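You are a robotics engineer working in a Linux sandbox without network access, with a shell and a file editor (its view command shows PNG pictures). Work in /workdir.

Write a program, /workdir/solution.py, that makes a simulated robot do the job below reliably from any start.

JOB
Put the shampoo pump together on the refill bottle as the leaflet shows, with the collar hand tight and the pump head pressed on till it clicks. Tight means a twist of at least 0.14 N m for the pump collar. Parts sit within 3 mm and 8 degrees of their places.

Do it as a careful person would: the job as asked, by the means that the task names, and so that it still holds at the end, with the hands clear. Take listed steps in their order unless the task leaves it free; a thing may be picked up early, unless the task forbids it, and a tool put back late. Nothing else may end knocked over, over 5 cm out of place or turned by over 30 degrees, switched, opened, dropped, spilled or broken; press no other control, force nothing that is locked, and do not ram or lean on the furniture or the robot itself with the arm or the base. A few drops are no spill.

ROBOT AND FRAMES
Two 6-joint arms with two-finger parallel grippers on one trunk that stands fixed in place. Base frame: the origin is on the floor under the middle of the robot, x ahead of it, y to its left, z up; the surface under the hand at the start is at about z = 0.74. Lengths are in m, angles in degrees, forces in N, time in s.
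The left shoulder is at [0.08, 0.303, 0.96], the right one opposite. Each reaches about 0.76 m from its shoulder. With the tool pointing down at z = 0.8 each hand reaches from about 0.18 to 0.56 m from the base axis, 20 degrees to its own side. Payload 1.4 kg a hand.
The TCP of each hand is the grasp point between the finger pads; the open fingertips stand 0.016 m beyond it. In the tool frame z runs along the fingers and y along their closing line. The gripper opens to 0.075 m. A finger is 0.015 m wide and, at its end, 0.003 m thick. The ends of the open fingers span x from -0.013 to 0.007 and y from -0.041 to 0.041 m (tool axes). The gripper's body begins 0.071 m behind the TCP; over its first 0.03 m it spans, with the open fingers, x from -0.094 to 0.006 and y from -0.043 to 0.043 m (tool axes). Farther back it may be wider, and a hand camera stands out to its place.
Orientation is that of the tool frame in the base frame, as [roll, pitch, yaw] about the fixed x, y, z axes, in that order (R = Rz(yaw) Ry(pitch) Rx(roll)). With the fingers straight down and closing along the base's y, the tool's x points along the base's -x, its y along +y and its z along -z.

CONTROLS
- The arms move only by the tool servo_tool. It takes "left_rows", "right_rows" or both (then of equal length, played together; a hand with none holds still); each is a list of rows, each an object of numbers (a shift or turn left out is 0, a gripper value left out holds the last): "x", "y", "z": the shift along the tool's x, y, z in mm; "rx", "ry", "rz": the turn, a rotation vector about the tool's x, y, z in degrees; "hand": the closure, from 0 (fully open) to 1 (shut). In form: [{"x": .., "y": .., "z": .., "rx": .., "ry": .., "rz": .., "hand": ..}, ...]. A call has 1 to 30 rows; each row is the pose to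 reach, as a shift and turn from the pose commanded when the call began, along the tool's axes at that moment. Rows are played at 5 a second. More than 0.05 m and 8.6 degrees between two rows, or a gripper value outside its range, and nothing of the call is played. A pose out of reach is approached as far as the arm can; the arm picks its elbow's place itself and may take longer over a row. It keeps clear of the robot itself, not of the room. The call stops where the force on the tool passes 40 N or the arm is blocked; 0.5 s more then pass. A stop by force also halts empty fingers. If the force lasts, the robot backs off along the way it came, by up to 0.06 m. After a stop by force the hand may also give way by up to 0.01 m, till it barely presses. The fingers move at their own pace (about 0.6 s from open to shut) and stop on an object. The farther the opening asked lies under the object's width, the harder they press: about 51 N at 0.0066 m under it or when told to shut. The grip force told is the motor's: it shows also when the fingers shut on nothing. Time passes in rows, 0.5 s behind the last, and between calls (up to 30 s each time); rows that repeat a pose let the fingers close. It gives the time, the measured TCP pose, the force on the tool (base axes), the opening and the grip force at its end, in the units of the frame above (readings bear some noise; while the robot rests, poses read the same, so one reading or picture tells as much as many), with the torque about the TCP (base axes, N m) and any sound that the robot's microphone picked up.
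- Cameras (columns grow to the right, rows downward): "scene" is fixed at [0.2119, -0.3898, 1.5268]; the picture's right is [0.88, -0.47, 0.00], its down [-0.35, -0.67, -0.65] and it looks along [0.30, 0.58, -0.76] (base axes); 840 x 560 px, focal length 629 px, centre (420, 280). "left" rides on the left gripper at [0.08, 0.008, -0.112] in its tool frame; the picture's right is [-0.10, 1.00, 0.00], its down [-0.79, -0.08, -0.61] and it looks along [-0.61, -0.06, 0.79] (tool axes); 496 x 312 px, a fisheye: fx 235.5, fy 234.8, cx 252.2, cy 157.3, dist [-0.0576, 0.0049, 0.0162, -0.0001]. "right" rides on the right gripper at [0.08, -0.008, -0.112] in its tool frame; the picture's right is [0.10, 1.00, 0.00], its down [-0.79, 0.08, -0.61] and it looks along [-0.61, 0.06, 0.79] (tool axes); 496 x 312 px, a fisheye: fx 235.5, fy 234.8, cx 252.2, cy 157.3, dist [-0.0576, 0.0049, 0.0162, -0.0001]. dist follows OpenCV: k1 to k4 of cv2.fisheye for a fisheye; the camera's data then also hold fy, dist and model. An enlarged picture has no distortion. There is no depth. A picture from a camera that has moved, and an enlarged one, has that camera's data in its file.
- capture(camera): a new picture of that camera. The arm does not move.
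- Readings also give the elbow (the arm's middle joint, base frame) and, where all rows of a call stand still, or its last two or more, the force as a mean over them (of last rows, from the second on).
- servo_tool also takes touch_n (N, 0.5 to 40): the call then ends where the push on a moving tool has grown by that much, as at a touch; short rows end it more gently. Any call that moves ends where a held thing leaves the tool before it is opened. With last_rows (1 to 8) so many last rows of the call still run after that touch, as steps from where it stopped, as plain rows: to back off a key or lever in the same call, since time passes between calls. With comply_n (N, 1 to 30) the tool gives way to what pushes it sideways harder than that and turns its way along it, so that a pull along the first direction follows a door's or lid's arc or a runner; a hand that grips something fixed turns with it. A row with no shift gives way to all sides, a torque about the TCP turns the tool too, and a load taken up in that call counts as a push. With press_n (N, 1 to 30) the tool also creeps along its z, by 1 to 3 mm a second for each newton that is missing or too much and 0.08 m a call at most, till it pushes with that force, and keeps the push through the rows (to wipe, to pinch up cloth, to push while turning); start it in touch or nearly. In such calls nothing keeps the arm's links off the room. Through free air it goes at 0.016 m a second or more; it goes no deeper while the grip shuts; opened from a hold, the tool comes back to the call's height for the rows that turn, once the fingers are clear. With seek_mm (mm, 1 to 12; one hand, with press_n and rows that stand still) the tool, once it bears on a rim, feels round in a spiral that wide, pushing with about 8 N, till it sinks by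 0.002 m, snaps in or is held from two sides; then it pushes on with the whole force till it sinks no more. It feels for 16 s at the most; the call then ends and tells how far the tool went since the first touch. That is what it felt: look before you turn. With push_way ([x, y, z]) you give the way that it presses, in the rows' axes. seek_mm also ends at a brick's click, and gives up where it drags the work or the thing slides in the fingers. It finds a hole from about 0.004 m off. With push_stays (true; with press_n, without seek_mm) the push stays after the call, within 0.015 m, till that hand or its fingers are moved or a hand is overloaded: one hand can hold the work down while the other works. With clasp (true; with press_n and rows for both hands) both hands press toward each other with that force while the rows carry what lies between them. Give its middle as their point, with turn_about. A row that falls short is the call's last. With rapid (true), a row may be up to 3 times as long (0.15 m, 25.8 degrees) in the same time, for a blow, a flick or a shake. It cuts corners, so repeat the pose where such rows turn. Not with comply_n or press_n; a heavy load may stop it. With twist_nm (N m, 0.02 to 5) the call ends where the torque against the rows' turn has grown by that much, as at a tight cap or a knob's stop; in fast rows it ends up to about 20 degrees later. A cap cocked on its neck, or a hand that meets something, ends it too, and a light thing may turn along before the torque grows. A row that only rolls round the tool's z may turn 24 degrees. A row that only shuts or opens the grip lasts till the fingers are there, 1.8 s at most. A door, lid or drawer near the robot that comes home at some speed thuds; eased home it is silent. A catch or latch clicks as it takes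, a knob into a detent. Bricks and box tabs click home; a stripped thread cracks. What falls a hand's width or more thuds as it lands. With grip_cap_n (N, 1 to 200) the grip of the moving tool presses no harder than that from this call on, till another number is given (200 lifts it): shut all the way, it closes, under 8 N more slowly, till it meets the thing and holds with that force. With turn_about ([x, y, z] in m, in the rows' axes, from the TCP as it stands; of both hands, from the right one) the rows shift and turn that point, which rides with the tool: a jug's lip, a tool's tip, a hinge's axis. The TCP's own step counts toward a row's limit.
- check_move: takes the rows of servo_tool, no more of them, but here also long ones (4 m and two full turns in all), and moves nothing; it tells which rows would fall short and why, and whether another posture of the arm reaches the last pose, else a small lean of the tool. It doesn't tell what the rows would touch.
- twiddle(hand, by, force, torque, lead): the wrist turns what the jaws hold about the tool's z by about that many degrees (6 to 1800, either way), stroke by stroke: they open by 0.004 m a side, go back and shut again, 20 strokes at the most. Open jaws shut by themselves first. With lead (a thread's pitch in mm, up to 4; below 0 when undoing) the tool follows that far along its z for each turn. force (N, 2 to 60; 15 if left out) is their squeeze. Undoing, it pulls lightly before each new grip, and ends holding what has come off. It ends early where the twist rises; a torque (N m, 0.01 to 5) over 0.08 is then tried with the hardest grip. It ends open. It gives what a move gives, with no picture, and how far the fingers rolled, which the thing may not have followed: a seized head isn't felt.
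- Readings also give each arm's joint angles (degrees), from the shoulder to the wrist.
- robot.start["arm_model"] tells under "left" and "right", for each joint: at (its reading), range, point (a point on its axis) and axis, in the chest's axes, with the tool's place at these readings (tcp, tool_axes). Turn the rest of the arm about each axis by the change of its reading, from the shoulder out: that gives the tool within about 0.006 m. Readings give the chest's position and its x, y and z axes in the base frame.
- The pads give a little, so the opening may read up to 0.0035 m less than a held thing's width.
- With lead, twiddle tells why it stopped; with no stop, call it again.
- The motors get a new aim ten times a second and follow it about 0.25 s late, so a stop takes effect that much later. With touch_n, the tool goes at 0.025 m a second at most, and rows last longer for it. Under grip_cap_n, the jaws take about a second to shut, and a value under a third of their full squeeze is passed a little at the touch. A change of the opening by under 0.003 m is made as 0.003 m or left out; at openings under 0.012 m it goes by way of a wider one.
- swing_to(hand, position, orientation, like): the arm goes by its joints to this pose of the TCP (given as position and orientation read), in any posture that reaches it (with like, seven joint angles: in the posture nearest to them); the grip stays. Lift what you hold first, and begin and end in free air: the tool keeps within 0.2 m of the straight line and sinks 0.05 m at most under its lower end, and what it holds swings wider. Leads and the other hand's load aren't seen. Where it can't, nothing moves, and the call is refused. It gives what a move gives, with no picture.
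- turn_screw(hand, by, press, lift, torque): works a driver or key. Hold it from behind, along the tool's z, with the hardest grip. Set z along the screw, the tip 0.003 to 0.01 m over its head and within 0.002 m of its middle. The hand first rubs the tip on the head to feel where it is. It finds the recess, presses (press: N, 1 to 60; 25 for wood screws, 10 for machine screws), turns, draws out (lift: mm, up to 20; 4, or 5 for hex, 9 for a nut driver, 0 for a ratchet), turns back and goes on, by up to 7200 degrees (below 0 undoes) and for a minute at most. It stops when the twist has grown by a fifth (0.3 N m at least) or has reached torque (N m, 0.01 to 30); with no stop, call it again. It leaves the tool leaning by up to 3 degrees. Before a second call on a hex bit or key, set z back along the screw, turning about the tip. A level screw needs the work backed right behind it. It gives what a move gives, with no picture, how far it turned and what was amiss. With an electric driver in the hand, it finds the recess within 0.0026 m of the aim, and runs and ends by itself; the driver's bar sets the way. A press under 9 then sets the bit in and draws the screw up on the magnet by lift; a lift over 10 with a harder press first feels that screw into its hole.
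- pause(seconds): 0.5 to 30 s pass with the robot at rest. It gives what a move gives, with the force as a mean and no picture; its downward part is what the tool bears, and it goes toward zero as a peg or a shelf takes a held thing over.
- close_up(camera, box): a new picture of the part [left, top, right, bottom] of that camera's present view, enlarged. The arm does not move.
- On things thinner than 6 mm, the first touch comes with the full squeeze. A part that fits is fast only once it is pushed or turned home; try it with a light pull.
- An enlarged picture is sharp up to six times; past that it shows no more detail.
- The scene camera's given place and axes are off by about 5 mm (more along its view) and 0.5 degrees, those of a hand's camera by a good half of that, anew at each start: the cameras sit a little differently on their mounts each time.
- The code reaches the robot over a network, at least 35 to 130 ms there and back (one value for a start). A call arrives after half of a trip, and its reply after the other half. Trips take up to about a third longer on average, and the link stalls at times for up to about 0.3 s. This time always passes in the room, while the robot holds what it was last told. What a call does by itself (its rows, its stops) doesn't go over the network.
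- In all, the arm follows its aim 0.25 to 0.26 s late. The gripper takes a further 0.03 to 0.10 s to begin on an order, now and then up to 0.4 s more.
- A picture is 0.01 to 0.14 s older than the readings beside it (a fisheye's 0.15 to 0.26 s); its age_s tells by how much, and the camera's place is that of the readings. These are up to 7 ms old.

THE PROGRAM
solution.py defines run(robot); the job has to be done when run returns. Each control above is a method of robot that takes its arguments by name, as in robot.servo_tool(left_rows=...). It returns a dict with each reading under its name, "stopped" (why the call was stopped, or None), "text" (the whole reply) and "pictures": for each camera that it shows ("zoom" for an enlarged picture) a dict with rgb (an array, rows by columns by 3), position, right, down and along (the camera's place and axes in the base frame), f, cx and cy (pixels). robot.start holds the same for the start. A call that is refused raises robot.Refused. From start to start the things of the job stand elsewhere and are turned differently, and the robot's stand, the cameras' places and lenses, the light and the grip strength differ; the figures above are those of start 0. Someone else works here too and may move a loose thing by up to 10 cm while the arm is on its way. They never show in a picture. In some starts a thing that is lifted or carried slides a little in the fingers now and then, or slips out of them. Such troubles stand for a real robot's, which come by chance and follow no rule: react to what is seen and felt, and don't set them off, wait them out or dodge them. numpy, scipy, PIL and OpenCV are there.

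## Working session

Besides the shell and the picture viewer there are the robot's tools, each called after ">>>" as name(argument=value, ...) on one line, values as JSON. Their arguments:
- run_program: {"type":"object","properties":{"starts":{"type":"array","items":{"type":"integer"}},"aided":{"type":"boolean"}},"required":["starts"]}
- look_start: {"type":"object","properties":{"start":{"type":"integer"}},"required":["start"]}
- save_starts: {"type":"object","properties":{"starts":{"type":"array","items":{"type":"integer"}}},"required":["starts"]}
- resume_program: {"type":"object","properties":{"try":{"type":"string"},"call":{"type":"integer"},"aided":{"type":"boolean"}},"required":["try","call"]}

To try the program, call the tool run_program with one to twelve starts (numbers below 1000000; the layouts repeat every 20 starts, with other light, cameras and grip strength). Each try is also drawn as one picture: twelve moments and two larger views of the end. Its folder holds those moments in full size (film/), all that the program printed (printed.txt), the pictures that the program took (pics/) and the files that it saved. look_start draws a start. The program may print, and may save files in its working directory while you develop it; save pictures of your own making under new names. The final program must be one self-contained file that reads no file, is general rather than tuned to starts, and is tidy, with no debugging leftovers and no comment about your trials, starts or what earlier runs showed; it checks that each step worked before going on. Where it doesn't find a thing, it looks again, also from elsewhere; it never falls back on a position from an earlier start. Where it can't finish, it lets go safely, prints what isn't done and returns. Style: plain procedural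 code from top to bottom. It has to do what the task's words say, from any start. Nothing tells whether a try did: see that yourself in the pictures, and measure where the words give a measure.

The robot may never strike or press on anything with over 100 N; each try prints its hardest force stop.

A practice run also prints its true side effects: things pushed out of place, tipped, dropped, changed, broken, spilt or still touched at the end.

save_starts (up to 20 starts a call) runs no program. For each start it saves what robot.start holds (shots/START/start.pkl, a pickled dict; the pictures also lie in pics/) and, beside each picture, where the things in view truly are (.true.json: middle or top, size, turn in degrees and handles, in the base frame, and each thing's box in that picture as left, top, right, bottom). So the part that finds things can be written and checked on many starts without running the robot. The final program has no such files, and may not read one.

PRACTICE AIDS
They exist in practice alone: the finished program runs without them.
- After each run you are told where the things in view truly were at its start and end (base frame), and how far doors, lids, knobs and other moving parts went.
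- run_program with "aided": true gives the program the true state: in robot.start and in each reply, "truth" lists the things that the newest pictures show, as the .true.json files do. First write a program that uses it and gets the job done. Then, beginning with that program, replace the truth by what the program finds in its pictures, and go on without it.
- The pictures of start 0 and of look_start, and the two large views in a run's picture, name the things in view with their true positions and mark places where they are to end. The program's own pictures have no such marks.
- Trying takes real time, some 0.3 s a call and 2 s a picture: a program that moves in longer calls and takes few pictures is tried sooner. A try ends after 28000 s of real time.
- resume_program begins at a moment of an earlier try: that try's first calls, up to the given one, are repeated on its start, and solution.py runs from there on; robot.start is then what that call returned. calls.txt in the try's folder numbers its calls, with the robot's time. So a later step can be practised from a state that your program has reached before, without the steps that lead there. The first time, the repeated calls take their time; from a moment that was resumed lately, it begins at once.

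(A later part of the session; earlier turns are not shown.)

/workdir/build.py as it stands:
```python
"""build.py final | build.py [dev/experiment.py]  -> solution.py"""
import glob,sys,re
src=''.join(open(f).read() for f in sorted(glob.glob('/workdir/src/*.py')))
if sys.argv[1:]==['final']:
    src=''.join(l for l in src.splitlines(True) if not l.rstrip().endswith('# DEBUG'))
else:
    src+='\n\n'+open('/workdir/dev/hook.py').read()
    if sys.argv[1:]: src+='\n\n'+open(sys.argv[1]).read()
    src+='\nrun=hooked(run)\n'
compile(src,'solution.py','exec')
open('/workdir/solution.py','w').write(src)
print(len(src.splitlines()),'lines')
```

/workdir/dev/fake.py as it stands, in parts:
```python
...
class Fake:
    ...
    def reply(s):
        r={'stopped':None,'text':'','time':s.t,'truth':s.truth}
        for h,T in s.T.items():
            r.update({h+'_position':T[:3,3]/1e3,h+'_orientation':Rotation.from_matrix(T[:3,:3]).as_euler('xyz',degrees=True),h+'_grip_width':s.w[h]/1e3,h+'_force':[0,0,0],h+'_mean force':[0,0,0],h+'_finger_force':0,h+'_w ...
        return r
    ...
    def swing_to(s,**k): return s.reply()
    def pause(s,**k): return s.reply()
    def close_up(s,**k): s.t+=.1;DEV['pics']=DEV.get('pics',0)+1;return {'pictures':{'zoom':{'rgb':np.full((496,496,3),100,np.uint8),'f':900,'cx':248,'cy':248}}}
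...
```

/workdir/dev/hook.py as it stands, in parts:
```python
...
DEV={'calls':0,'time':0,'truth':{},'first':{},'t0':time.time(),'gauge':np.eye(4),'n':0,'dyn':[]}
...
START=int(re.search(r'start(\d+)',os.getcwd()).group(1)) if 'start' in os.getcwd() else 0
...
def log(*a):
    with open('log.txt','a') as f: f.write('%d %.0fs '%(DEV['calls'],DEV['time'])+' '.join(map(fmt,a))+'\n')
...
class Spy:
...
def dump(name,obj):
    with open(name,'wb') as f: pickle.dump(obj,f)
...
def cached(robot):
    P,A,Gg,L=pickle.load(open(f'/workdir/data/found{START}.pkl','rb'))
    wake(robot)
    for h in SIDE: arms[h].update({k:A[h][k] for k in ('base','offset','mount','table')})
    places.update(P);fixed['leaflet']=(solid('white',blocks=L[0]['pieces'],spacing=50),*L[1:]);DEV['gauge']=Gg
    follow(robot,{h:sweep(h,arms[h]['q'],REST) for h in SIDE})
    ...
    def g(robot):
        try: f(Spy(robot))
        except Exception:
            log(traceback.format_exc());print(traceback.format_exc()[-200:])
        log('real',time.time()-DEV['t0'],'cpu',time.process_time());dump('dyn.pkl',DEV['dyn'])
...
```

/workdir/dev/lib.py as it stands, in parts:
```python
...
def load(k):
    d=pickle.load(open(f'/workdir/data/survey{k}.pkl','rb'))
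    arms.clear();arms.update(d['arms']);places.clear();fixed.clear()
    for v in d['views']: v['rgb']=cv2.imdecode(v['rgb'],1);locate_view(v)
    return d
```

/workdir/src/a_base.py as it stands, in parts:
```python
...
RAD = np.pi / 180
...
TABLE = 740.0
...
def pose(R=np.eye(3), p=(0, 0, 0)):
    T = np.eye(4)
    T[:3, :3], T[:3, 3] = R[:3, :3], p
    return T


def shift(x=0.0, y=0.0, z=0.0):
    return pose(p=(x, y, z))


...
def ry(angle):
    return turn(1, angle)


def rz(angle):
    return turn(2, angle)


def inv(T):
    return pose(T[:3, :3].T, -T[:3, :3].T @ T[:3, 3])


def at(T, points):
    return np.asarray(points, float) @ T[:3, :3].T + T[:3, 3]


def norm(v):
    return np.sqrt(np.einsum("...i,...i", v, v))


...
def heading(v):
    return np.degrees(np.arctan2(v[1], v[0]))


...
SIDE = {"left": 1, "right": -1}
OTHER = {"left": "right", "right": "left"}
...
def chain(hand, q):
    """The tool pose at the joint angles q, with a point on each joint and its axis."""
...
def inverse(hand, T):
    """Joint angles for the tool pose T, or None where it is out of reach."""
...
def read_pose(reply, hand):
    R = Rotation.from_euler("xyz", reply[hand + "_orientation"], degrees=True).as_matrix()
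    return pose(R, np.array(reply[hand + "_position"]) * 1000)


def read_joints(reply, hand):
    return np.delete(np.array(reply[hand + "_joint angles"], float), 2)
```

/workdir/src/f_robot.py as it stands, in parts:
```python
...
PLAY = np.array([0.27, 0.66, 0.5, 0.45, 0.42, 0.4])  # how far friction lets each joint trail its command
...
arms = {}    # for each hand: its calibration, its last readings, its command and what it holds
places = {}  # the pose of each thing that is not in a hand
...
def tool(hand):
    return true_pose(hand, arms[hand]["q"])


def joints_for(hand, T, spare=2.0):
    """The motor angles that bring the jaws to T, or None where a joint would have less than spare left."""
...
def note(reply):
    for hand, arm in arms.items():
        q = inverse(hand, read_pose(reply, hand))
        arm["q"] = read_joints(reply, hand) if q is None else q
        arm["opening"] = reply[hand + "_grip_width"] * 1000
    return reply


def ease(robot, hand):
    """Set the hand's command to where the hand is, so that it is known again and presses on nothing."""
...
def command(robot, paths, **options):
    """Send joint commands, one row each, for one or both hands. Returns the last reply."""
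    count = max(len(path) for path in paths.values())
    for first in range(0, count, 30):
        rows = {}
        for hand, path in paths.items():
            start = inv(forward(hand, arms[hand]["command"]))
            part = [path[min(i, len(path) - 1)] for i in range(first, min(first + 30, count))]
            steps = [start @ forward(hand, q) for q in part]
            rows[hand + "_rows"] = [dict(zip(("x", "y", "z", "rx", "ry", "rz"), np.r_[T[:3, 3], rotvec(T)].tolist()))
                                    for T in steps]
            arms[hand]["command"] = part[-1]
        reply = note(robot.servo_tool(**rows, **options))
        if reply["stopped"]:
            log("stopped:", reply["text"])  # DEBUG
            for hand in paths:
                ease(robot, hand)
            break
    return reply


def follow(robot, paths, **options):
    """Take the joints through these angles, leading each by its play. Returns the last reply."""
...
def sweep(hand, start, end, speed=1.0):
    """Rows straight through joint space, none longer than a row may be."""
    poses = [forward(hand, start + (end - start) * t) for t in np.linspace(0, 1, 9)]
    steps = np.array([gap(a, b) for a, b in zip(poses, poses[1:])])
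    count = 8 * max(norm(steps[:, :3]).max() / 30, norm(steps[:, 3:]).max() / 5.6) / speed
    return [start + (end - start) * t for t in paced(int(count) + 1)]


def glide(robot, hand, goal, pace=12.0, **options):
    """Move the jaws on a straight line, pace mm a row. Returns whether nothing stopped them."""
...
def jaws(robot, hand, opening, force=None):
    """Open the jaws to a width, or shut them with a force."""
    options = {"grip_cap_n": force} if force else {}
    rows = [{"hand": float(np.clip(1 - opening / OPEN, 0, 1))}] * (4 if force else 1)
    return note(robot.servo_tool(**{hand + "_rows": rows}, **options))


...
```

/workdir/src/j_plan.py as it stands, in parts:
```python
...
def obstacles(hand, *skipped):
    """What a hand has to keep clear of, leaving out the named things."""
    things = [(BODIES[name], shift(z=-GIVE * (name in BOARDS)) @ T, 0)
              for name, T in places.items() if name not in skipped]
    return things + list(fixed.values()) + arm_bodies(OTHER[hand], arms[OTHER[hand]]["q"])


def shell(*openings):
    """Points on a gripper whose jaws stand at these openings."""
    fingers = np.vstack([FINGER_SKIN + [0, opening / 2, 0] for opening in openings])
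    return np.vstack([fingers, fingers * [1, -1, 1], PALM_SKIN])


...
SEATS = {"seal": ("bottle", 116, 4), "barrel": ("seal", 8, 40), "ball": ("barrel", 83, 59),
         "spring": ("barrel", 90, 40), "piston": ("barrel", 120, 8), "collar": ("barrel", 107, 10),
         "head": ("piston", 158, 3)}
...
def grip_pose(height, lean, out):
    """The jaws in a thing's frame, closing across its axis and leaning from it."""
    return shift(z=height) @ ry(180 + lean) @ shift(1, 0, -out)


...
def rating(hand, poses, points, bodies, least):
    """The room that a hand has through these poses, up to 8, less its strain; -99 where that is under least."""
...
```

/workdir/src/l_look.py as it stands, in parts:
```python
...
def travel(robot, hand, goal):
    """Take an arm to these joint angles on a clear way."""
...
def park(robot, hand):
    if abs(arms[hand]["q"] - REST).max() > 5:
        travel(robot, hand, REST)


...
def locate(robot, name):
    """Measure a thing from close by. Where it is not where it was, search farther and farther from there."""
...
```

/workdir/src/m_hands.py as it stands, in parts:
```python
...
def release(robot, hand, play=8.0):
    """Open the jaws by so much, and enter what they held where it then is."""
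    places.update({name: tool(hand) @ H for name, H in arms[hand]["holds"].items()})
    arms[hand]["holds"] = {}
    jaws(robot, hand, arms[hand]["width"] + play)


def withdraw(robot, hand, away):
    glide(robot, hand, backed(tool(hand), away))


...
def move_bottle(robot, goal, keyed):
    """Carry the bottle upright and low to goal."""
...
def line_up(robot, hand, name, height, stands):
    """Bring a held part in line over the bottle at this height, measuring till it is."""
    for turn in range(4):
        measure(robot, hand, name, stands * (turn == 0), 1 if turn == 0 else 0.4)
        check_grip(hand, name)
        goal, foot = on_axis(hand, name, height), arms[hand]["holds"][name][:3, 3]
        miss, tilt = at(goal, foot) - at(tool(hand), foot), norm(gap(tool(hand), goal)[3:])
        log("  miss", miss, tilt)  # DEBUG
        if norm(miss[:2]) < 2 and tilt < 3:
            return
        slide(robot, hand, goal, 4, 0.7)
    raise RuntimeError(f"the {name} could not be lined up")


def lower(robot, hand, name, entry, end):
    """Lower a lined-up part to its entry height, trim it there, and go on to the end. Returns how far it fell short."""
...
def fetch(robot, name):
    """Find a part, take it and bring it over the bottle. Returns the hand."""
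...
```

```bash
cd /workdir/dev; cat > dyn.py <<'E'
from lib import *
def rows(pattern):
    for f in sorted(glob.glob(pattern)):
        D=pickle.load(open(f,'rb'))
        for h in SIDE:
            prev=None
            for c,name,cmd,r in D:
                if cmd.get(h) is None: continue
                T=read_pose(r,h);q=inverse(h,T);T,P,A=chain(h,q)
                w=np.r_[r[h+'_force'],r[h+'_wrist_torque']]
                J=np.c_[np.cross(A,(T[:3,3]-P)/1000),A]
                cur=dict(f=f,c=c,h=h,q=q,cmd=cmd[h],tau=J@w,name=name,qr=read_joints(r,h),r=r,prev=prev);prev=cur
                yield cur
if __name__=='__main__':
    R=list(rows('/workdir/runs/011_*/dyn.pkl'))
    print(R[20]['r']['text'])
    E=np.array([x['cmd']-x['q'] for x in R]);Tq=np.array([x['tau'] for x in R]);ok=abs(E).max(1)<2
    for j in range(6):
        a=np.polyfit(E[ok,j],Tq[ok,j],1);print(j,'Nm/rad',a[0]/RAD,'off',a[1],'res',(Tq[ok,j]-np.polyval(a,E[ok,j])).std(),'lag range',np.percentile(E[ok,j],[2,10,50,90,98]))
    for x in R:
        if '011_start9' in x['f'] and x['h']=='left' and (47<x['c']<67 or 175<x['c']<181) and x['name']=='servo_tool':
            print(x['c'],'dcmd',x['cmd']-x['prev']['cmd'],'dq',x['q']-x['prev']['q'],'lag',x['cmd']-x['q'])
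E
python3 dyn.py
```

```text
time: 43.7
left_position: [0.3636, -0.0168, 0.8609]
left_orientation: [-177.9, -0.5, -149.3]
left_force: [0.4, -0.6, 1.1]
left_mean force: [1.22, -1.24, 1.41]
left_wrist_torque: [0.06, 0.02, 0.03]
left_grip_width: 0.0528
left_finger_force: 0.1
left_joint angles: [40.3, 42.1, 0.0, 74.3, 61.8, 88.8, 71.0]
left_elbow: [0.21, 0.1729, 1.156]
right_position: [0.2669, -0.2821, 0.9524]
right_orientation: [179.8, -13.7, -175.0]
right_force: [0.6, 0.2, 1.5]
right_mean force: [1.11, 0.28, 0.09]
right_wrist_torque: [-0.03, 0.01, 0.0]
right_grip_width: 0.0749
right_finger_force: 0.1
right_joint angles: [4.9, 8.6, 0.0, 105.6, 79.5, 89.8, -0.1]
right_elbow: [0.119, -0.2951, 1.2212]
left joints allow a turn about the tool's z of: [190.0, -40.0]
chest position: [0.0002, 0.0003, 0.9601]
chest axes: [[1.0, 0.0, 0.0], [0.0, 1.0, 0.0], [0.0, 0.0, 1.0]]
0 Nm/rad -28.340289647363765 off -0.00727105596693796 res 0.34947386684474857 lag range [-0.37 -0.25  0.01  0.27  0.36]
1 Nm/rad -10.289713988771773 off -0.016912489623675694 res 0.4539993230265328 lag range [-1.11 -0.88 -0.11  0.72  1.  ]
2 Nm/rad -51.35546857678862 off -0.019527986333345834 res 0.5004350791027145 lag range [-1.04 -0.58  0.1   0.58  0.93]
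3 Nm/rad 9.326328796900052 off -0.04182960893515264 res 0.47344178086707167 lag range [-1.2  -0.6   0.09  0.5   0.8 ]
4 Nm/rad -4.150933331016742 off 0.00890765353371563 res 0.13214025112774466 lag range [-0.83 -0.61 -0.02  0.43  0.6 ]
5 Nm/rad -2.884610803809057 off 0.0011494428447492056 res 0.08975150606524267 lag range [-1.01 -0.48 -0.03  0.46  0.76]
48 dcmd [-0.67  2.92  0.77 -3.75  0.58 -0.16] dq [-0.24  2.93  0.33 -2.93  0.09 -0.36] lag [-0.2   0.64 -0.24 -0.51  0.15 -0.12]
49 dcmd [ 0.54  0.   -0.61 -0.06  0.    0.8 ] dq [ 0.18  0.23 -0.3  -0.72 -0.01  0.49] lag [ 0.16  0.4  -0.55  0.14  0.16  0.19]
50 dcmd [-0.54 -1.32  1.    0.96  0.   -0.8 ] dq [-0.2  -0.22  0.69  0.38 -0.08 -0.18] lag [-0.18 -0.69 -0.24  0.73  0.25 -0.43]
51 dcmd [ 0.54  0.   -1.    0.28  0.24  0.  ] dq [ 0.23 -0.09 -0.29  0.57  0.26  0.03] lag [ 0.13 -0.6  -0.95  0.43  0.22 -0.46]
52 dcmd [-0.54  0.   -0.28 -1.18 -0.84 -0.06] dq [-0.25 -0.23 -0.62 -0.4  -0.13 -0.23] lag [-0.16 -0.37 -0.62 -0.34 -0.48 -0.3 ]
53 dcmd [0. 0. 0. 0. 0. 0.] dq [-0.02  0.05 -0.35 -0.66 -0.17 -0.06] lag [-0.14 -0.42 -0.27  0.32 -0.31 -0.24]
54 dcmd [ 0.13 -4.99 -2.65  7.12 -0.02  0.15] dq [ 0.08 -4.43 -2.12  6.99  0.02  0.07] lag [-0.09 -0.98 -0.79  0.44 -0.35 -0.16]
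55 dcmd [ 35.14 -21.21  22.93  -4.92  -0.64   5.35] dq [ 34.8  -21.6   22.27  -4.48  -1.01   5.07] lag [ 0.26 -0.59 -0.13  0.01  0.02  0.13]
57 dcmd [0. 0. 0. 0. 0. 0.] dq [ 0.03 -0.01 -0.02  0.02 -0.    0.03] lag [ 0.23 -0.58 -0.11 -0.02  0.02  0.1 ]
59 dcmd [0. 0. 0. 0. 0. 0.] dq [ 0.05  0.01 -0.09  0.08  0.1  -0.05] lag [ 0.18 -0.59 -0.02 -0.1  -0.08  0.15]
61 dcmd [-0.05  3.24 -2.17  1.91  0.41 -0.06] dq [ 0.04  1.92 -1.81  1.67  0.07  0.06] lag [ 0.1   0.73 -0.39  0.14  0.27  0.03]
62 dcmd [ 0.    0.07  1.   -0.9   0.   -0.49] dq [-0.02  0.25 -0.04 -0.21 -0.   -0.19] lag [ 0.11  0.54  0.66 -0.55  0.28 -0.27]
63 dcmd [ 0.   -1.39  0.33 -0.1   0.    0.8 ] dq [-0.04 -0.08  0.76 -0.64  0.01  0.12] lag [ 0.16 -0.76  0.23 -0.02  0.27  0.4 ]
64 dcmd [ 0.   -0.1  -1.33  1.    0.    0.  ] dq [ 0.01 -0.04 -0.62  0.94  0.05 -0.02] lag [ 0.15 -0.81 -0.48  0.05  0.21  0.43]
65 dcmd [ 0.    0.    1.   -0.9  -0.71  0.  ] dq [ 0.02  0.01  0.04 -0.45 -0.08  0.1 ] lag [ 0.13 -0.83  0.48 -0.4  -0.42  0.32]
66 dcmd [-0.1   2.    1.3  -1.91 -0.01 -0.13] dq [-0.02  0.61  0.97 -1.51  0.01  0.04] lag [ 0.05  0.57  0.8  -0.8  -0.44  0.15]
176 dcmd [ 0.44  3.1   2.04 -5.01  0.62  0.44] dq [ 0.31  1.97  1.24 -4.32  0.7   0.19] lag [ 0.25  0.48  1.01 -0.62  0.34  0.49]
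177 dcmd [ 0.   -1.32  0.5  -0.17 -0.84  0.09] dq [ 0.1  -0.21  0.73 -0.39 -0.12  0.16] lag [ 0.15 -0.63  0.78 -0.4  -0.38  0.43]
178 dcmd [-0.54  0.    0.    1.07  0.   -0.85] dq [-0.27  0.05  0.46  0.39 -0.06 -0.12] lag [-0.12 -0.68  0.33  0.28 -0.33 -0.31]
179 dcmd [ 0.54  0.   -1.5  -0.9   0.84  0.  ] dq [ 0.26 -0.08 -0.1  -0.71  0.35 -0.1 ] lag [ 0.17 -0.6  -1.08  0.08  0.16 -0.21]
180 dcmd [-0.54  0.79 -0.41  0.9  -0.84  0.76] dq [-0.25  0.04 -1.09  0.86 -0.26  0.21] lag [-0.12  0.15 -0.39  0.13 -0.41  0.35]
```

```bash
cd /workdir; cat > dev/x_b.py <<'E'
def settle(*a,**k): pass
def friction(robot):
    rng=np.random.default_rng(START)
    home={h:joints_for(h,shift(rng.uniform(360,420),s*160,940)@rz(-s*rng.uniform(0,20))@ry(180)) for h,s in SIDE.items()}
    follow(robot,{h:sweep(h,arms[h]['q'],home[h]) for h in SIDE})
    out=[]
    for i in range(70):
        paths={};rec={}
        kind='approach' if i%2 else 'dither';n=int(rng.choice([1,2,4])) if kind=='approach' else int(rng.choice([4,6,8]))
        for h in SIDE:
            q=arms[h]['q'];t=q+rng.uniform(-.45,.45,6)+np.clip(home[h]-q,-.1,.1);s=rng.choice([-1,1],6)
            if kind=='approach':
                d=rng.choice([.5,1,1.6])
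                paths[h]=[t-s*(d+PLAY)]*2+[t+s*(PLAY-d*(1-(k+1)/n)) for k in range(n)]+[t+s*PLAY]
                rec[h]=dict(d=d)
            else:
                A=rng.choice([1,1.4,1.8,2.3,3]);fade=rng.choice([0,.5,.8])
                paths[h]=[t+s*PLAY*A*(-1)**k*(1-fade*k/(n-1)) for k in range(n)]+[t]
                rec[h]=dict(A=A,fade=fade)
            rec[h].update(kind=kind,n=n,s=s,t=t,q0=q,c0=arms[h]['command'],path=paths[h],h=h,start=START)
        command(robot,paths)
        for h in SIDE: out.append(dict(rec[h],q=arms[h]['q']))
    dump('fric.pkl',out)
def tell(robot,hand,*a):
    r=DEV['reply'];close_up(robot,hand,at(places['bottle'],[0,0,130]),60);t=DEV['truth'];c,b=t['pump collar'],t['refill bottle']
    log(*a,'F',r[hand+'_force'],'M',r[hand+'_wrist_torque'],'lag',arms[hand]['command']-arms[hand]['q'],'tcp',tool(hand),'w',arms[hand]['opening'],'collar',c['centre'][:2],c['yaw'],c['tilt'],c['foot_top_z'][0]*1e3-740,'bottle',b['centre'][:2],b['yaw'],b['tilt'])
def thread(robot,mode):
    SEATS['collar']=('bottle',107,12)
    locate(robot,'bottle');move_bottle(robot,pose(places['bottle'],(370,0,TABLE)),False)
    hand=fetch(robot,'collar');line_up(robot,hand,'collar',134,2);lower(robot,hand,'collar',124,110)
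    tell(robot,hand,'placed');release(robot,hand,12);withdraw(robot,hand,45);park(robot,OTHER[hand])
    z=DEV['truth']['pump collar']['foot_top_z'][0]*1e3-740
    P=lambda a,up=0: pose(rz(a),places['bottle'][:3,3])@shift(z=z+up)@grip_pose(20,0,5)
    bodies=obstacles(hand,'bottle','collar');ok=[rating(hand,[P(a),P(a,-10)],shell(58),bodies,5)>-50 for a in range(0,720,10)]
    runs=[(len(g),g[-1][0]*10) for v,g in((v,list(g)) for v,g in itertools.groupby(enumerate(ok),lambda x:x[1])) if v]
    n,a0=max(runs);span=min(10*(n-1),180);log('stroke',hand,n,a0)
    if mode[0]=='twiddle': a0-=span//2
    jaws(robot,hand,58);travel(robot,hand,joints_for(hand,P(a0,50)));glide(robot,hand,P(a0),6)
    if mode[0]=='twiddle':
        for i in range(4):
            note(robot.twiddle(hand=hand,by=360,force=20,torque=.2,lead=3));tell(robot,hand,'twiddled')
        return
    up=0
    for stroke in range(7):
        jaws(robot,hand,0,30);tell(robot,hand,'gripped')
        for a in range(0,span,60):
            path=[joints_for(hand,P(a0-b,up-(b-a)/120),-1) for b in np.arange(a+6,min(a+60,span)+1,6)]
            r=follow(robot,{hand:path},**mode[1]);tell(robot,hand,'turned',a)
            if not r['stopped']: ease(robot,hand)
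            up=min(0,at(inv(P(0)),tool(hand)[:3,3])[2]*-1)
            if r['stopped']: break
        jaws(robot,hand,58);tell(robot,hand,'opened')
        up=DEV['truth']['pump collar']['foot_top_z'][0]*1e3-740-z
        now=heading(tool(hand)[:3,0])+180;back=(a0-now)%360
        follow(robot,{hand:[joints_for(hand,P(a0-back*(1-t),up),-1) for t in np.linspace(0,1,int(back/7)+2)[1:]]})
def run(robot):
    cached(robot)
    modes={9:('twiddle',),0:('own',dict(press_n=10)),1:('own',dict(press_n=18)),16:('own',dict(press_n=15,twist_nm=.2)),10:('own',dict(press_n=25,twist_nm=.25))}
    thread(robot,modes[START]) if START in modes else friction(robot)
E
python3 - <<'E'
p='/workdir/src/f_robot.py';s=open(p).read()
s=s.replace('''            log("stopped:", reply["text"])  # DEBUG\n''','');open(p,'w').write(s)
p='/workdir/src/m_hands.py';s=open(p).read()
s=s.replace("if norm(miss[:2]) < 2 and tilt < 3:","if norm(miss[:2]) < 4 and tilt < 3:");open(p,'w').write(s)
p='/workdir/dev/fake.py';s=open(p).read()
s=s.replace("    def pause(s","    def twiddle(s,**k): return s.reply()\n    def pause(s");open(p,'w').write(s)
E
python3 build.py dev/x_b.py; for k in 2 9 0; do OMP_NUM_THREADS=1 python3 dev/fake.py $k; done; grep -A8 stroke /tmp/fake_start0/log.txt | cut -c1-220
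```

```text
1740 lines
2 sim 141.19999999999996 calls 74 pics None cpu 1.822559604
^^^^^^^^^^^^^^^^^
  File "/workdir/solution.py", line 1715, in thread
    n,a0=max(runs);span=min(10*(n-1),180);log('stroke',hand,n,a0)
         ~~~^^^^^^
ValueError: max() iterable argument is empty

9 sim 83.89999999999998 calls 47 pics 14 cpu 4.75240895
^^^^^^^^^^^^^^^^^^^^^^^^^^^^^^
  File "/workdir/solution.py", line 1530, in move_bottle
    raise RuntimeError("there is no way to carry the bottle")
RuntimeError: there is no way to carry the bottle

0 sim 25.0 calls 16 pics 5 cpu 2.235785815
```

```bash
cd /workdir; sed -i "s/move_bottle(robot,pose(places\['bottle'\],(370,0,TABLE)),False)/move_bottle(robot,pose(places['bottle'],(370,0,TABLE)),True)/; s/    z=DEV\['truth'\]\['pump collar'\]\['foot_top_z'\]\[0\]\*1e3-740/    z=DEV['truth']['pump collar']['foot_top_z'][0]*1e3-740;z=z if z>80 else 117/; s/        up=DEV\['truth'\]\['pump collar'\]\['foot_top_z'\]\[0\]\*1e3-740-z/        up=max(-20,DEV['truth']['pump collar']['foot_top_z'][0]*1e3-740-z)/" dev/x_b.py; python3 build.py dev/x_b.py; for k in 9 0 1 16 10; do OMP_NUM_THREADS=1 python3 dev/fake.py $k; grep stroke /tmp/fake_start$k/log.txt; done; grep -A8 stroke /tmp/fake_start0/log.txt | cut -c1-220
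```

```text
1740 lines
9 sim 91.59999999999997 calls 58 pics 18 cpu 3.378754521
47 84s stroke right 24 520
0 sim 200.09999999999994 calls 144 pics 47 cpu 3.759991339
43 71s stroke right 24 520
1 sim 208.49999999999991 calls 144 pics 47 cpu 3.510641811
43 79s stroke right 24 520
16 sim 210.99999999999991 calls 145 pics 47 cpu 3.925335071
44 80s stroke right 24 520
10 sim 222.8999999999999 calls 150 pics 49 cpu 4.352873261
49 92s stroke right 24 520
43 71s stroke right 24 520
48 78s gripped F [0, 0, 0] M [0, 0, 0] lag [ 0.  0.  0. -0.  0.  0.] tcp <[370.9  -0.3 882. ] z[-0. -0. -1.] y-20> w 45.80 collar [0.51, -0.14] 87.00 0 8.00 bottle [0.52, 0.15] -103.00 0
50 81s turned 0 F [0, 0, 0] M [0, 0, 0] lag [ 0.  0.  0. -0.  0.  0.] tcp <[370.1  -1.  881.5] z[-0. -0. -1.] y-80> w 45.80 collar [0.51, -0.14] 87.00 0 8.00 bottle [0.52, 0.15] -103.00 0
53 84s turned 60 F [0, 0, 0] M [0, 0, 0] lag [ 0.  0.  0. -0. -0. -0.] tcp <[369.2  -0.6 881. ] z[-0. -0. -1.] y-140> w 45.80 collar [0.51, -0.14] 87.00 0 8.00 bottle [0.52, 0.15] -103.00 0
56 87s turned 120 F [0, 0, 0] M [0, 0, 0] lag [ 0. -0. -0.  0.  0. -0.] tcp <[369.    0.4 880.5] z[-0. -0. -1.] y160> w 45.80 collar [0.51, -0.14] 87.00 0 8.00 bottle [0.52, 0.15] -103.00 0
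59 88s opened F [0, 0, 0] M [0, 0, 0] lag [0. 0. 0. 0. 0. 0.] tcp <[369.    0.4 880.5] z[-0. -0. -1.] y160> w 58.00 collar [0.51, -0.14] 87.00 0 8.00 bottle [0.52, 0.15] -103.00 0
62 95s gripped F [0, 0, 0] M [0, 0, 0] lag [-0.  0.  0.  0.  0. -0.] tcp <[370.9  -0.3 862. ] z[-0. -0. -1.] y-20> w 45.80 collar [0.51, -0.14] 87.00 0 8.00 bottle [0.52, 0.15] -103.00 0
64 98s turned 0 F [0, 0, 0] M [0, 0, 0] lag [-0.  0.  0.  0.  0. -0.] tcp <[370.1  -1.  861.5] z[-0. -0. -1.] y-80> w 45.80 collar [0.51, -0.14] 87.00 0 8.00 bottle [0.52, 0.15] -103.00 0
67 101s turned 60 F [0, 0, 0] M [0, 0, 0] lag [ 0. -0.  0. -0. -0.  0.] tcp <[369.2  -0.6 861. ] z[-0. -0. -1.] y-140> w 45.80 collar [0.51, -0.14] 87.00 0 8.00 bottle [0.52, 0.15] -103.00 0
```

>>> run_program(starts=[9,0,1,16,10,2,3,4,6,7,8,12], aided=true)

```text
start 9: the program ran to its end; ended at 96 s after 50 calls; force stops 0; side effects: sp collar is still touched; picture: runs/012_start9/film.png
truly, at the start (base frame, m): refill bottle middle [0.527, -0.042, 0.801], turned -100.0 degrees; neck seal middle [0.537, 0.243, 0.753], turned -133.0 degrees; pump barrel middle [0.495, 0.106, 0.759], turned -152.0 degrees; piston middle [0.473, -0.282, 0.773], turned -152.0 degrees; pump collar middle [0.571, -0.272, 0.764], turned 81.0 degrees; pump head middle [0.452, -0.131, 0.76], turned 158.0 degrees; plunger board middle [0.501, -0.199, 0.748], turned -82.0 degrees
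truly, at the end (base frame, m): refill bottle middle [0.385, 0.0, 0.801], turned -100.0 degrees; neck seal middle [0.537, 0.243, 0.753], turned -133.0 degrees; pump barrel middle [0.495, 0.106, 0.759], turned -152.0 degrees; pump spring middle [0.594, 0.258, 0.763], turned -109.0 degrees; piston middle [0.473, -0.282, 0.773], turned -152.0 degrees; pump collar middle [0.382, -0.003, 0.886], turned 26.0 degrees; pump head middle [0.452, -0.131, 0.76], turned 158.0 degrees; plunger board middle [0.501, -0.199, 0.748], turned -82.0 degrees; valve board middle [0.537, 0.18, 0.78], turned -84.0 degrees; shampoo pump leaflet middle [0.756, -0.152, 0.873], turned -80.0 degrees
^^^^^^^^^^^^^^^^^^^^^^^^^^^^^^^^^^^^^^^^^^^^^^^^^^^^
  File "solution.py", line 1444, in measure
    raise RuntimeError(f"the {base} is not where it was")
RuntimeError: the bottle is not where it was

start 0: the program ran to its end; ended at 23 s after 12 calls; force stops 0; side effects: none; picture: runs/012_start0/film.png
truly, at the start (base frame, m): refill bottle middle [0.518, 0.146, 0.801], turned -103.0 degrees; neck seal middle [0.496, 0.26, 0.753], turned 87.0 degrees; pump barrel middle [0.58, 0.337, 0.759], turned -163.0 degrees; pump spring middle [0.511, 0.335, 0.763], turned 21.0 degrees; piston middle [0.471, -0.007, 0.773], turned -134.0 degrees; pump collar middle [0.505, -0.138, 0.766], turned 87.0 degrees; pump head middle [0.441, -0.161, 0.752], turned -112.0 degrees; valve board middle [0.515, 0.32, 0.78], turned -90.0 degrees; plunger board middle [0.523, -0.073, 0.748], turned -103.0 degrees
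truly, at the end (base frame, m): refill bottle middle [0.518, 0.146, 0.801], turned -103.0 degrees; neck seal middle [0.496, 0.26, 0.753], turned 87.0 degrees; pump barrel middle [0.58, 0.337, 0.759], turned -163.0 degrees; valve ball middle [0.468, 0.438, 0.746], turned -165.0 degrees; pump spring middle [0.511, 0.335, 0.763], turned 21.0 degrees; piston middle [0.471, -0.007, 0.773], turned -134.0 degrees; pump collar middle [0.505, -0.138, 0.766], turned 87.0 degrees; pump head middle [0.441, -0.161, 0.752], turned -112.0 degrees; valve board middle [0.515, 0.32, 0.78], turned -90.0 degrees; plunger board middle [0.523, -0.073, 0.748], turned -103.0 degrees; shampoo pump leaflet middle [0.764, 0.02, 0.873], turned -96.0 degrees
ing)
    ~~~~^^^^^^^^^^^^^^^^^^^^^^^^^^^^^^^^^^^^^^^^^^
  File "solution.py", line 1473, in pick
    raise RuntimeError(f"the {name} is not where it was")
RuntimeError: the bottle is not where it was

start 1: the program ran to its end; ended at 235 s after 143 calls; force stops 0; side effects: none; picture: runs/012_start1/film.png
truly, at the start (base frame, m): refill bottle middle [0.527, -0.008, 0.801], turned -68.0 degrees; neck seal middle [0.577, 0.255, 0.75], turned 115.0 degrees; pump barrel middle [0.447, 0.221, 0.761], turned -29.0 degrees; valve ball middle [0.463, 0.32, 0.746], turned -110.0 degrees; pump spring middle [0.508, 0.236, 0.763], turned -7.0 degrees; piston middle [0.568, -0.323, 0.748], turned -176.0 degrees; pump collar middle [0.568, -0.221, 0.766], turned 81.0 degrees; pump head middle [0.528, -0.147, 0.76], turned -36.0 degrees; plunger board middle [0.525, -0.202, 0.748], turned -94.0 degrees
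truly, at the end (base frame, m): refill bottle middle [0.365, 0.007, 0.801], turned 80.0 degrees; neck seal middle [0.577, 0.255, 0.75], turned 115.0 degrees; pump barrel middle [0.447, 0.221, 0.761], turned -29.0 degrees; valve ball middle [0.463, 0.32, 0.746], turned -110.0 degrees; pump spring middle [0.508, 0.236, 0.763], turned -7.0 degrees; piston middle [0.568, -0.323, 0.748], turned -176.0 degrees; pump collar middle [0.365, 0.007, 0.866], turned -65.0 degrees; pump head middle [0.528, -0.147, 0.76], turned -36.0 degrees; valve board middle [0.513, 0.159, 0.78], turned -85.0 degrees; plunger board middle [0.525, -0.202, 0.748], turned -94.0 degrees; shampoo pump leaflet middle [0.784, 0.026, 0.873], turned -93.0 degrees

start 16: the program ran to its end; ended at 282 s after 126 calls; force stops 0; side effects: none; picture: runs/012_start16/film.png
truly, at the start (base frame, m): refill bottle middle [0.532, 0.034, 0.801], turned -83.0 degrees; neck seal middle [0.426, 0.204, 0.745], turned -90.0 degrees; pump barrel middle [0.564, 0.291, 0.759], turned -38.0 degrees; pump spring middle [0.494, 0.14, 0.763], turned -104.0 degrees; piston middle [0.451, -0.23, 0.773], turned 40.0 degrees; pump collar middle [0.548, -0.249, 0.763], turned -14.0 degrees; pump head middle [0.479, -0.098, 0.76], turned -102.0 degrees; valve board middle [0.528, 0.207, 0.78], turned -86.0 degrees; plunger board middle [0.515, -0.155, 0.748], turned -90.0 degrees
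truly, at the end (base frame, m): refill bottle middle [0.385, 0.009, 0.801], turned -83.0 degrees; neck seal middle [0.426, 0.204, 0.745], turned -90.0 degrees; pump barrel middle [0.564, 0.291, 0.759], turned -38.0 degrees; valve ball middle [0.495, 0.334, 0.746], turned 122.0 degrees; pump spring middle [0.494, 0.14, 0.763], turned -104.0 degrees; piston middle [0.451, -0.23, 0.773], turned 40.0 degrees; pump collar middle [0.548, -0.249, 0.763], turned -14.0 degrees; pump head middle [0.479, -0.098, 0.76], turned -102.0 degrees; valve board middle [0.528, 0.207, 0.78], turned -86.0 degrees; plunger board middle [0.515, -0.155, 0.748], turned -90.0 degrees; shampoo pump leaflet middle [0.753, 0.084, 0.873], turned -86.0 degrees
avel(robot, hand, q)
    ~~~~~~^^^^^^^^^^^^^^^^
  File "solution.py", line 1309, in travel
    raise RuntimeError(f"the {hand} arm did not get through")
RuntimeError: the left arm did not get through

start 10: the program ran to its end; ended at 202 s after 118 calls; force stops 0; side effects: sp collar is still touched; picture: runs/012_start10/film.png
truly, at the start (base frame, m): refill bottle middle [0.506, 0.051, 0.801], turned -58.0 degrees; neck seal middle [0.581, 0.336, 0.753], turned 35.0 degrees; pump barrel middle [0.511, 0.236, 0.763], turned -120.0 degrees; valve ball middle [0.369, 0.294, 0.746], turned -178.0 degrees; pump spring middle [0.509, 0.333, 0.763], turned 11.0 degrees; piston middle [0.558, -0.118, 0.773], turned 128.0 degrees; pump collar middle [0.539, -0.191, 0.764], turned 74.0 degrees; pump head middle [0.437, -0.062, 0.76], turned -134.0 degrees; valve board middle [0.515, 0.27, 0.78], turned -90.0 degrees
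truly, at the end (base frame, m): refill bottle middle [0.383, 0.012, 0.801], turned -169.0 degrees; neck seal middle [0.581, 0.336, 0.753], turned 35.0 degrees; pump barrel middle [0.511, 0.236, 0.763], turned -120.0 degrees; valve ball middle [0.369, 0.294, 0.746], turned -178.0 degrees; pump spring middle [0.509, 0.333, 0.763], turned 11.0 degrees; piston middle [0.558, -0.118, 0.773], turned 128.0 degrees; pump collar middle [0.382, 0.012, 0.871], turned -124.0 degrees; pump head middle [0.437, -0.062, 0.76], turned -134.0 degrees; plunger board middle [0.51, -0.099, 0.748], turned -96.0 degrees; valve board middle [0.515, 0.27, 0.78], turned -90.0 degrees; shampoo pump leaflet middle [0.784, 0.039, 0.873], turned -95.0 degrees
           ~~~~~~~~~~~~^^
Refused: row 1 steps farther than a row can; nothing moved

start 2: the program ran to its end; ended at 12 s after 8 calls; force stops 0; side effects: none; picture: runs/012_start2/film.png
truly, at the start (base frame, m): refill bottle middle [0.51, 0.134, 0.801], turned -100.0 degrees; neck seal middle [0.563, 0.378, 0.753], turned -23.0 degrees; pump barrel middle [0.474, 0.208, 0.751], turned 80.0 degrees; valve ball middle [0.429, 0.33, 0.746], turned -141.0 degrees; pump spring middle [0.515, 0.364, 0.763], turned -13.0 degrees; piston middle [0.437, -0.017, 0.773], turned -1.0 degrees; pump collar middle [0.594, -0.086, 0.764], turned -118.0 degrees; pump head middle [0.463, -0.119, 0.76], turned 115.0 degrees
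truly, at the end (base frame, m): refill bottle middle [0.51, 0.134, 0.801], turned -100.0 degrees; neck seal middle [0.563, 0.378, 0.753], turned -23.0 degrees; pump barrel middle [0.474, 0.208, 0.751], turned 80.0 degrees; valve ball middle [0.429, 0.33, 0.746], turned -141.0 degrees; pump spring middle [0.515, 0.364, 0.763], turned -13.0 degrees; piston middle [0.437, -0.017, 0.773], turned -1.0 degrees; pump collar middle [0.594, -0.086, 0.764], turned -118.0 degrees; pump head middle [0.463, -0.119, 0.76], turned 115.0 degrees; plunger board middle [0.51, -0.07, 0.748], turned -89.0 degrees; valve board middle [0.515, 0.32, 0.78], turned -90.0 degrees; shampoo pump leaflet middle [0.774, 0.233, 0.873], turned -83.0 degrees
           ~~~~~~~~~~~~^^
Refused: row 3 steps farther than a row can; nothing moved

start 3: the program ran to its end; ended at 123 s after 67 calls; force stops 0; side effects: none; picture: runs/012_start3/film.png
truly, at the start (base frame, m): refill bottle middle [0.508, 0.17, 0.801], turned -77.0 degrees; neck seal middle [0.443, 0.34, 0.753], turned -94.0 degrees; pump barrel middle [0.59, 0.421, 0.755], turned 64.0 degrees; valve ball middle [0.482, 0.495, 0.746], turned 47.0 degrees; pump spring middle [0.542, 0.472, 0.749], turned -1.0 degrees; piston middle [0.57, -0.026, 0.773], turned 110.0 degrees; pump collar middle [0.491, -0.059, 0.766], turned -10.0 degrees; pump head middle [0.459, 0.044, 0.76], turned -26.0 degrees; valve board middle [0.515, 0.37, 0.78], turned -90.0 degrees
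truly, at the end (base frame, m): refill bottle middle [0.508, 0.17, 0.801], turned -77.0 degrees; neck seal middle [0.443, 0.34, 0.753], turned -94.0 degrees; pump barrel middle [0.59, 0.421, 0.755], turned 64.0 degrees; valve ball middle [0.482, 0.495, 0.746], turned 47.0 degrees; pump spring middle [0.542, 0.472, 0.749], turned -1.0 degrees; piston middle [0.57, -0.026, 0.773], turned 110.0 degrees; pump collar middle [0.491, -0.059, 0.766], turned -10.0 degrees; pump head middle [0.459, 0.044, 0.76], turned -26.0 degrees; plunger board middle [0.515, -0.005, 0.748], turned -90.0 degrees; valve board middle [0.515, 0.37, 0.78], turned -90.0 degrees; shampoo pump leaflet middle [0.768, 0.118, 0.873], turned -84.0 degrees
           ~~~~~~~~~~~~^^
Refused: row 2 steps farther than a row can; nothing moved

start 4: the program ran to its end; ended at 38 s after 22 calls; force stops 0; side effects: none; picture: runs/012_start4/film.png
truly, at the start (base frame, m): refill bottle middle [0.522, 0.06, 0.801], turned -95.0 degrees; neck seal middle [0.512, 0.2, 0.753], turned 0.0 degrees; pump barrel middle [0.627, 0.231, 0.751], turned -38.0 degrees; valve ball middle [0.48, 0.295, 0.754], turned 83.0 degrees; pump spring middle [0.428, 0.222, 0.755], turned -15.0 degrees; piston middle [0.573, -0.097, 0.773], turned -84.0 degrees; pump collar middle [0.464, -0.197, 0.763], turned 166.0 degrees; pump head middle [0.495, -0.133, 0.76], turned -170.0 degrees; valve board middle [0.515, 0.27, 0.78], turned -90.0 degrees; plunger board middle [0.518, -0.102, 0.748], turned -90.0 degrees
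truly, at the end (base frame, m): refill bottle middle [0.522, 0.06, 0.801], turned -95.0 degrees; neck seal middle [0.512, 0.2, 0.753], turned 0.0 degrees; pump barrel middle [0.627, 0.231, 0.751], turned -38.0 degrees; valve ball middle [0.48, 0.295, 0.754], turned 83.0 degrees; pump spring middle [0.428, 0.222, 0.755], turned -15.0 degrees; piston middle [0.573, -0.097, 0.773], turned -84.0 degrees; pump collar middle [0.464, -0.197, 0.763], turned 166.0 degrees; pump head middle [0.495, -0.133, 0.76], turned -170.0 degrees; plunger board middle [0.518, -0.102, 0.748], turned -90.0 degrees; valve board middle [0.515, 0.27, 0.78], turned -90.0 degrees; shampoo pump leaflet middle [0.763, 0.178, 0.873], turned -91.0 degrees
           ~~~~~~~~~~~~^^
Refused: row 3 steps farther than a row can; nothing moved

start 6: the program ran to its end; ended at 6 s after 5 calls; force stops 0; side effects: none; picture: runs/012_start6/film.png
truly, at the start (base frame, m): refill bottle middle [0.5, 0.042, 0.801], turned -106.0 degrees; neck seal middle [0.556, 0.18, 0.753], turned 109.0 degrees; pump barrel middle [0.566, 0.26, 0.759], turned -58.0 degrees; valve ball middle [0.46, 0.387, 0.746], turned -179.0 degrees; pump spring middle [0.567, 0.311, 0.763], turned -113.0 degrees; piston middle [0.567, -0.247, 0.765], turned 162.0 degrees; pump collar middle [0.427, -0.122, 0.763], turned -6.0 degrees; pump head middle [0.582, -0.082, 0.76], turned -14.0 degrees; valve board middle [0.552, 0.233, 0.78], turned -83.0 degrees; plunger board middle [0.515, -0.155, 0.748], turned -90.0 degrees
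truly, at the end (base frame, m): refill bottle middle [0.5, 0.042, 0.801], turned -106.0 degrees; neck seal middle [0.556, 0.18, 0.753], turned 109.0 degrees; pump barrel middle [0.566, 0.26, 0.759], turned -58.0 degrees; valve ball middle [0.46, 0.387, 0.746], turned -179.0 degrees; pump spring middle [0.567, 0.311, 0.763], turned -113.0 degrees; piston middle [0.567, -0.247, 0.765], turned 162.0 degrees; pump collar middle [0.427, -0.122, 0.763], turned -6.0 degrees; pump head middle [0.582, -0.082, 0.76], turned -14.0 degrees; plunger board middle [0.515, -0.155, 0.748], turned -90.0 degrees; valve board middle [0.552, 0.233, 0.78], turned -83.0 degrees; shampoo pump leaflet middle [0.773, 0.059, 0.873], turned -94.0 degrees
           ~~~~~~~~~~~~^^
Refused: row 2 steps farther than a row can; nothing moved

start 7: the program ran to its end; ended at 17 s after 11 calls; force stops 0; side effects: none; picture: runs/012_start7/film.png
truly, at the start (base frame, m): refill bottle middle [0.501, 0.165, 0.801], turned -109.0 degrees; neck seal middle [0.43, 0.286, 0.75], turned 168.0 degrees; pump barrel middle [0.536, 0.4, 0.76], turned 75.0 degrees; valve ball middle [0.367, 0.339, 0.746], turned -40.0 degrees; pump spring middle [0.605, 0.318, 0.749], turned -78.0 degrees; piston middle [0.453, -0.094, 0.773], turned -104.0 degrees; pump collar middle [0.511, -0.113, 0.766], turned 111.0 degrees; pump head middle [0.591, 0.004, 0.76], turned 161.0 degrees; valve board middle [0.512, 0.313, 0.78], turned -87.0 degrees
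truly, at the end (base frame, m): refill bottle middle [0.501, 0.165, 0.801], turned -109.0 degrees; neck seal middle [0.43, 0.286, 0.75], turned 168.0 degrees; pump barrel middle [0.536, 0.4, 0.76], turned 75.0 degrees; valve ball middle [0.367, 0.339, 0.746], turned -40.0 degrees; pump spring middle [0.605, 0.318, 0.749], turned -78.0 degrees; piston middle [0.453, -0.094, 0.773], turned -104.0 degrees; pump collar middle [0.511, -0.113, 0.766], turned 111.0 degrees; pump head middle [0.591, 0.004, 0.76], turned 161.0 degrees; plunger board middle [0.523, -0.044, 0.748], turned -94.0 degrees; valve board middle [0.512, 0.313, 0.78], turned -87.0 degrees; shampoo pump leaflet middle [0.775, 0.172, 0.873], turned -82.0 degrees
           ~~~~~~~~~~~~^^
Refused: row 2 steps farther than a row can; nothing moved

start 8: the program ran to its end; ended at 23 s after 15 calls; force stops 0; side effects: none; picture: runs/012_start8/film.png
truly, at the start (base frame, m): refill bottle middle [0.516, 0.117, 0.801], turned -96.0 degrees; neck seal middle [0.437, 0.197, 0.746], turned 12.0 degrees; pump barrel middle [0.519, 0.259, 0.759], turned -58.0 degrees; valve ball middle [0.501, 0.383, 0.746], turned 112.0 degrees; pump spring middle [0.468, 0.276, 0.757], turned -115.0 degrees; piston middle [0.439, -0.15, 0.773], turned -86.0 degrees; pump collar middle [0.572, -0.034, 0.763], turned 179.0 degrees; pump head middle [0.489, -0.193, 0.76], turned -71.0 degrees; valve board middle [0.533, 0.263, 0.78], turned -95.0 degrees; plunger board middle [0.506, -0.11, 0.748], turned -86.0 degrees
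truly, at the end (base frame, m): refill bottle middle [0.516, 0.117, 0.801], turned -96.0 degrees; neck seal middle [0.437, 0.197, 0.746], turned 12.0 degrees; pump barrel middle [0.519, 0.259, 0.759], turned -58.0 degrees; pump spring middle [0.468, 0.276, 0.757], turned -115.0 degrees; piston middle [0.439, -0.15, 0.773], turned -86.0 degrees; pump collar middle [0.572, -0.034, 0.763], turned 179.0 degrees; pump head middle [0.489, -0.193, 0.76], turned -71.0 degrees; plunger board middle [0.506, -0.11, 0.748], turned -86.0 degrees; valve board middle [0.533, 0.263, 0.78], turned -95.0 degrees; shampoo pump leaflet middle [0.764, 0.016, 0.873], turned -98.0 degrees
           ~~~~~~~~~~~~^^
Refused: row 2 steps farther than a row can; nothing moved

start 12: the program ran to its end; ended at 16 s after 10 calls; force stops 0; side effects: none; picture: runs/012_start12/film.png
truly, at the start (base frame, m): refill bottle middle [0.524, 0.055, 0.801], turned -60.0 degrees; neck seal middle [0.515, 0.157, 0.753], turned -58.0 degrees; pump barrel middle [0.55, 0.302, 0.755], turned 134.0 degrees; pump spring middle [0.595, 0.278, 0.763], turned -175.0 degrees; piston middle [0.599, -0.072, 0.765], turned 58.0 degrees; pump collar middle [0.46, -0.253, 0.762], turned 180.0 degrees; pump head middle [0.513, -0.096, 0.76], turned 22.0 degrees; plunger board middle [0.506, -0.152, 0.748], turned -87.0 degrees; valve board middle [0.529, 0.215, 0.78], turned -92.0 degrees
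truly, at the end (base frame, m): refill bottle middle [0.524, 0.055, 0.801], turned -60.0 degrees; neck seal middle [0.515, 0.157, 0.753], turned -58.0 degrees; pump barrel middle [0.55, 0.302, 0.755], turned 134.0 degrees; valve ball middle [0.409, 0.226, 0.746], turned -93.0 degrees; pump spring middle [0.595, 0.278, 0.763], turned -175.0 degrees; piston middle [0.599, -0.072, 0.765], turned 58.0 degrees; pump collar middle [0.46, -0.253, 0.762], turned 180.0 degrees; pump head middle [0.513, -0.096, 0.76], turned 22.0 degrees; plunger board middle [0.506, -0.152, 0.748], turned -87.0 degrees; valve board middle [0.529, 0.215, 0.78], turned -92.0 degrees; shampoo pump leaflet middle [0.779, -0.106, 0.873], turned -92.0 degrees
           ~~~~~~~~~~~~^^
Refused: row 3 steps farther than a row can; nothing moved
```

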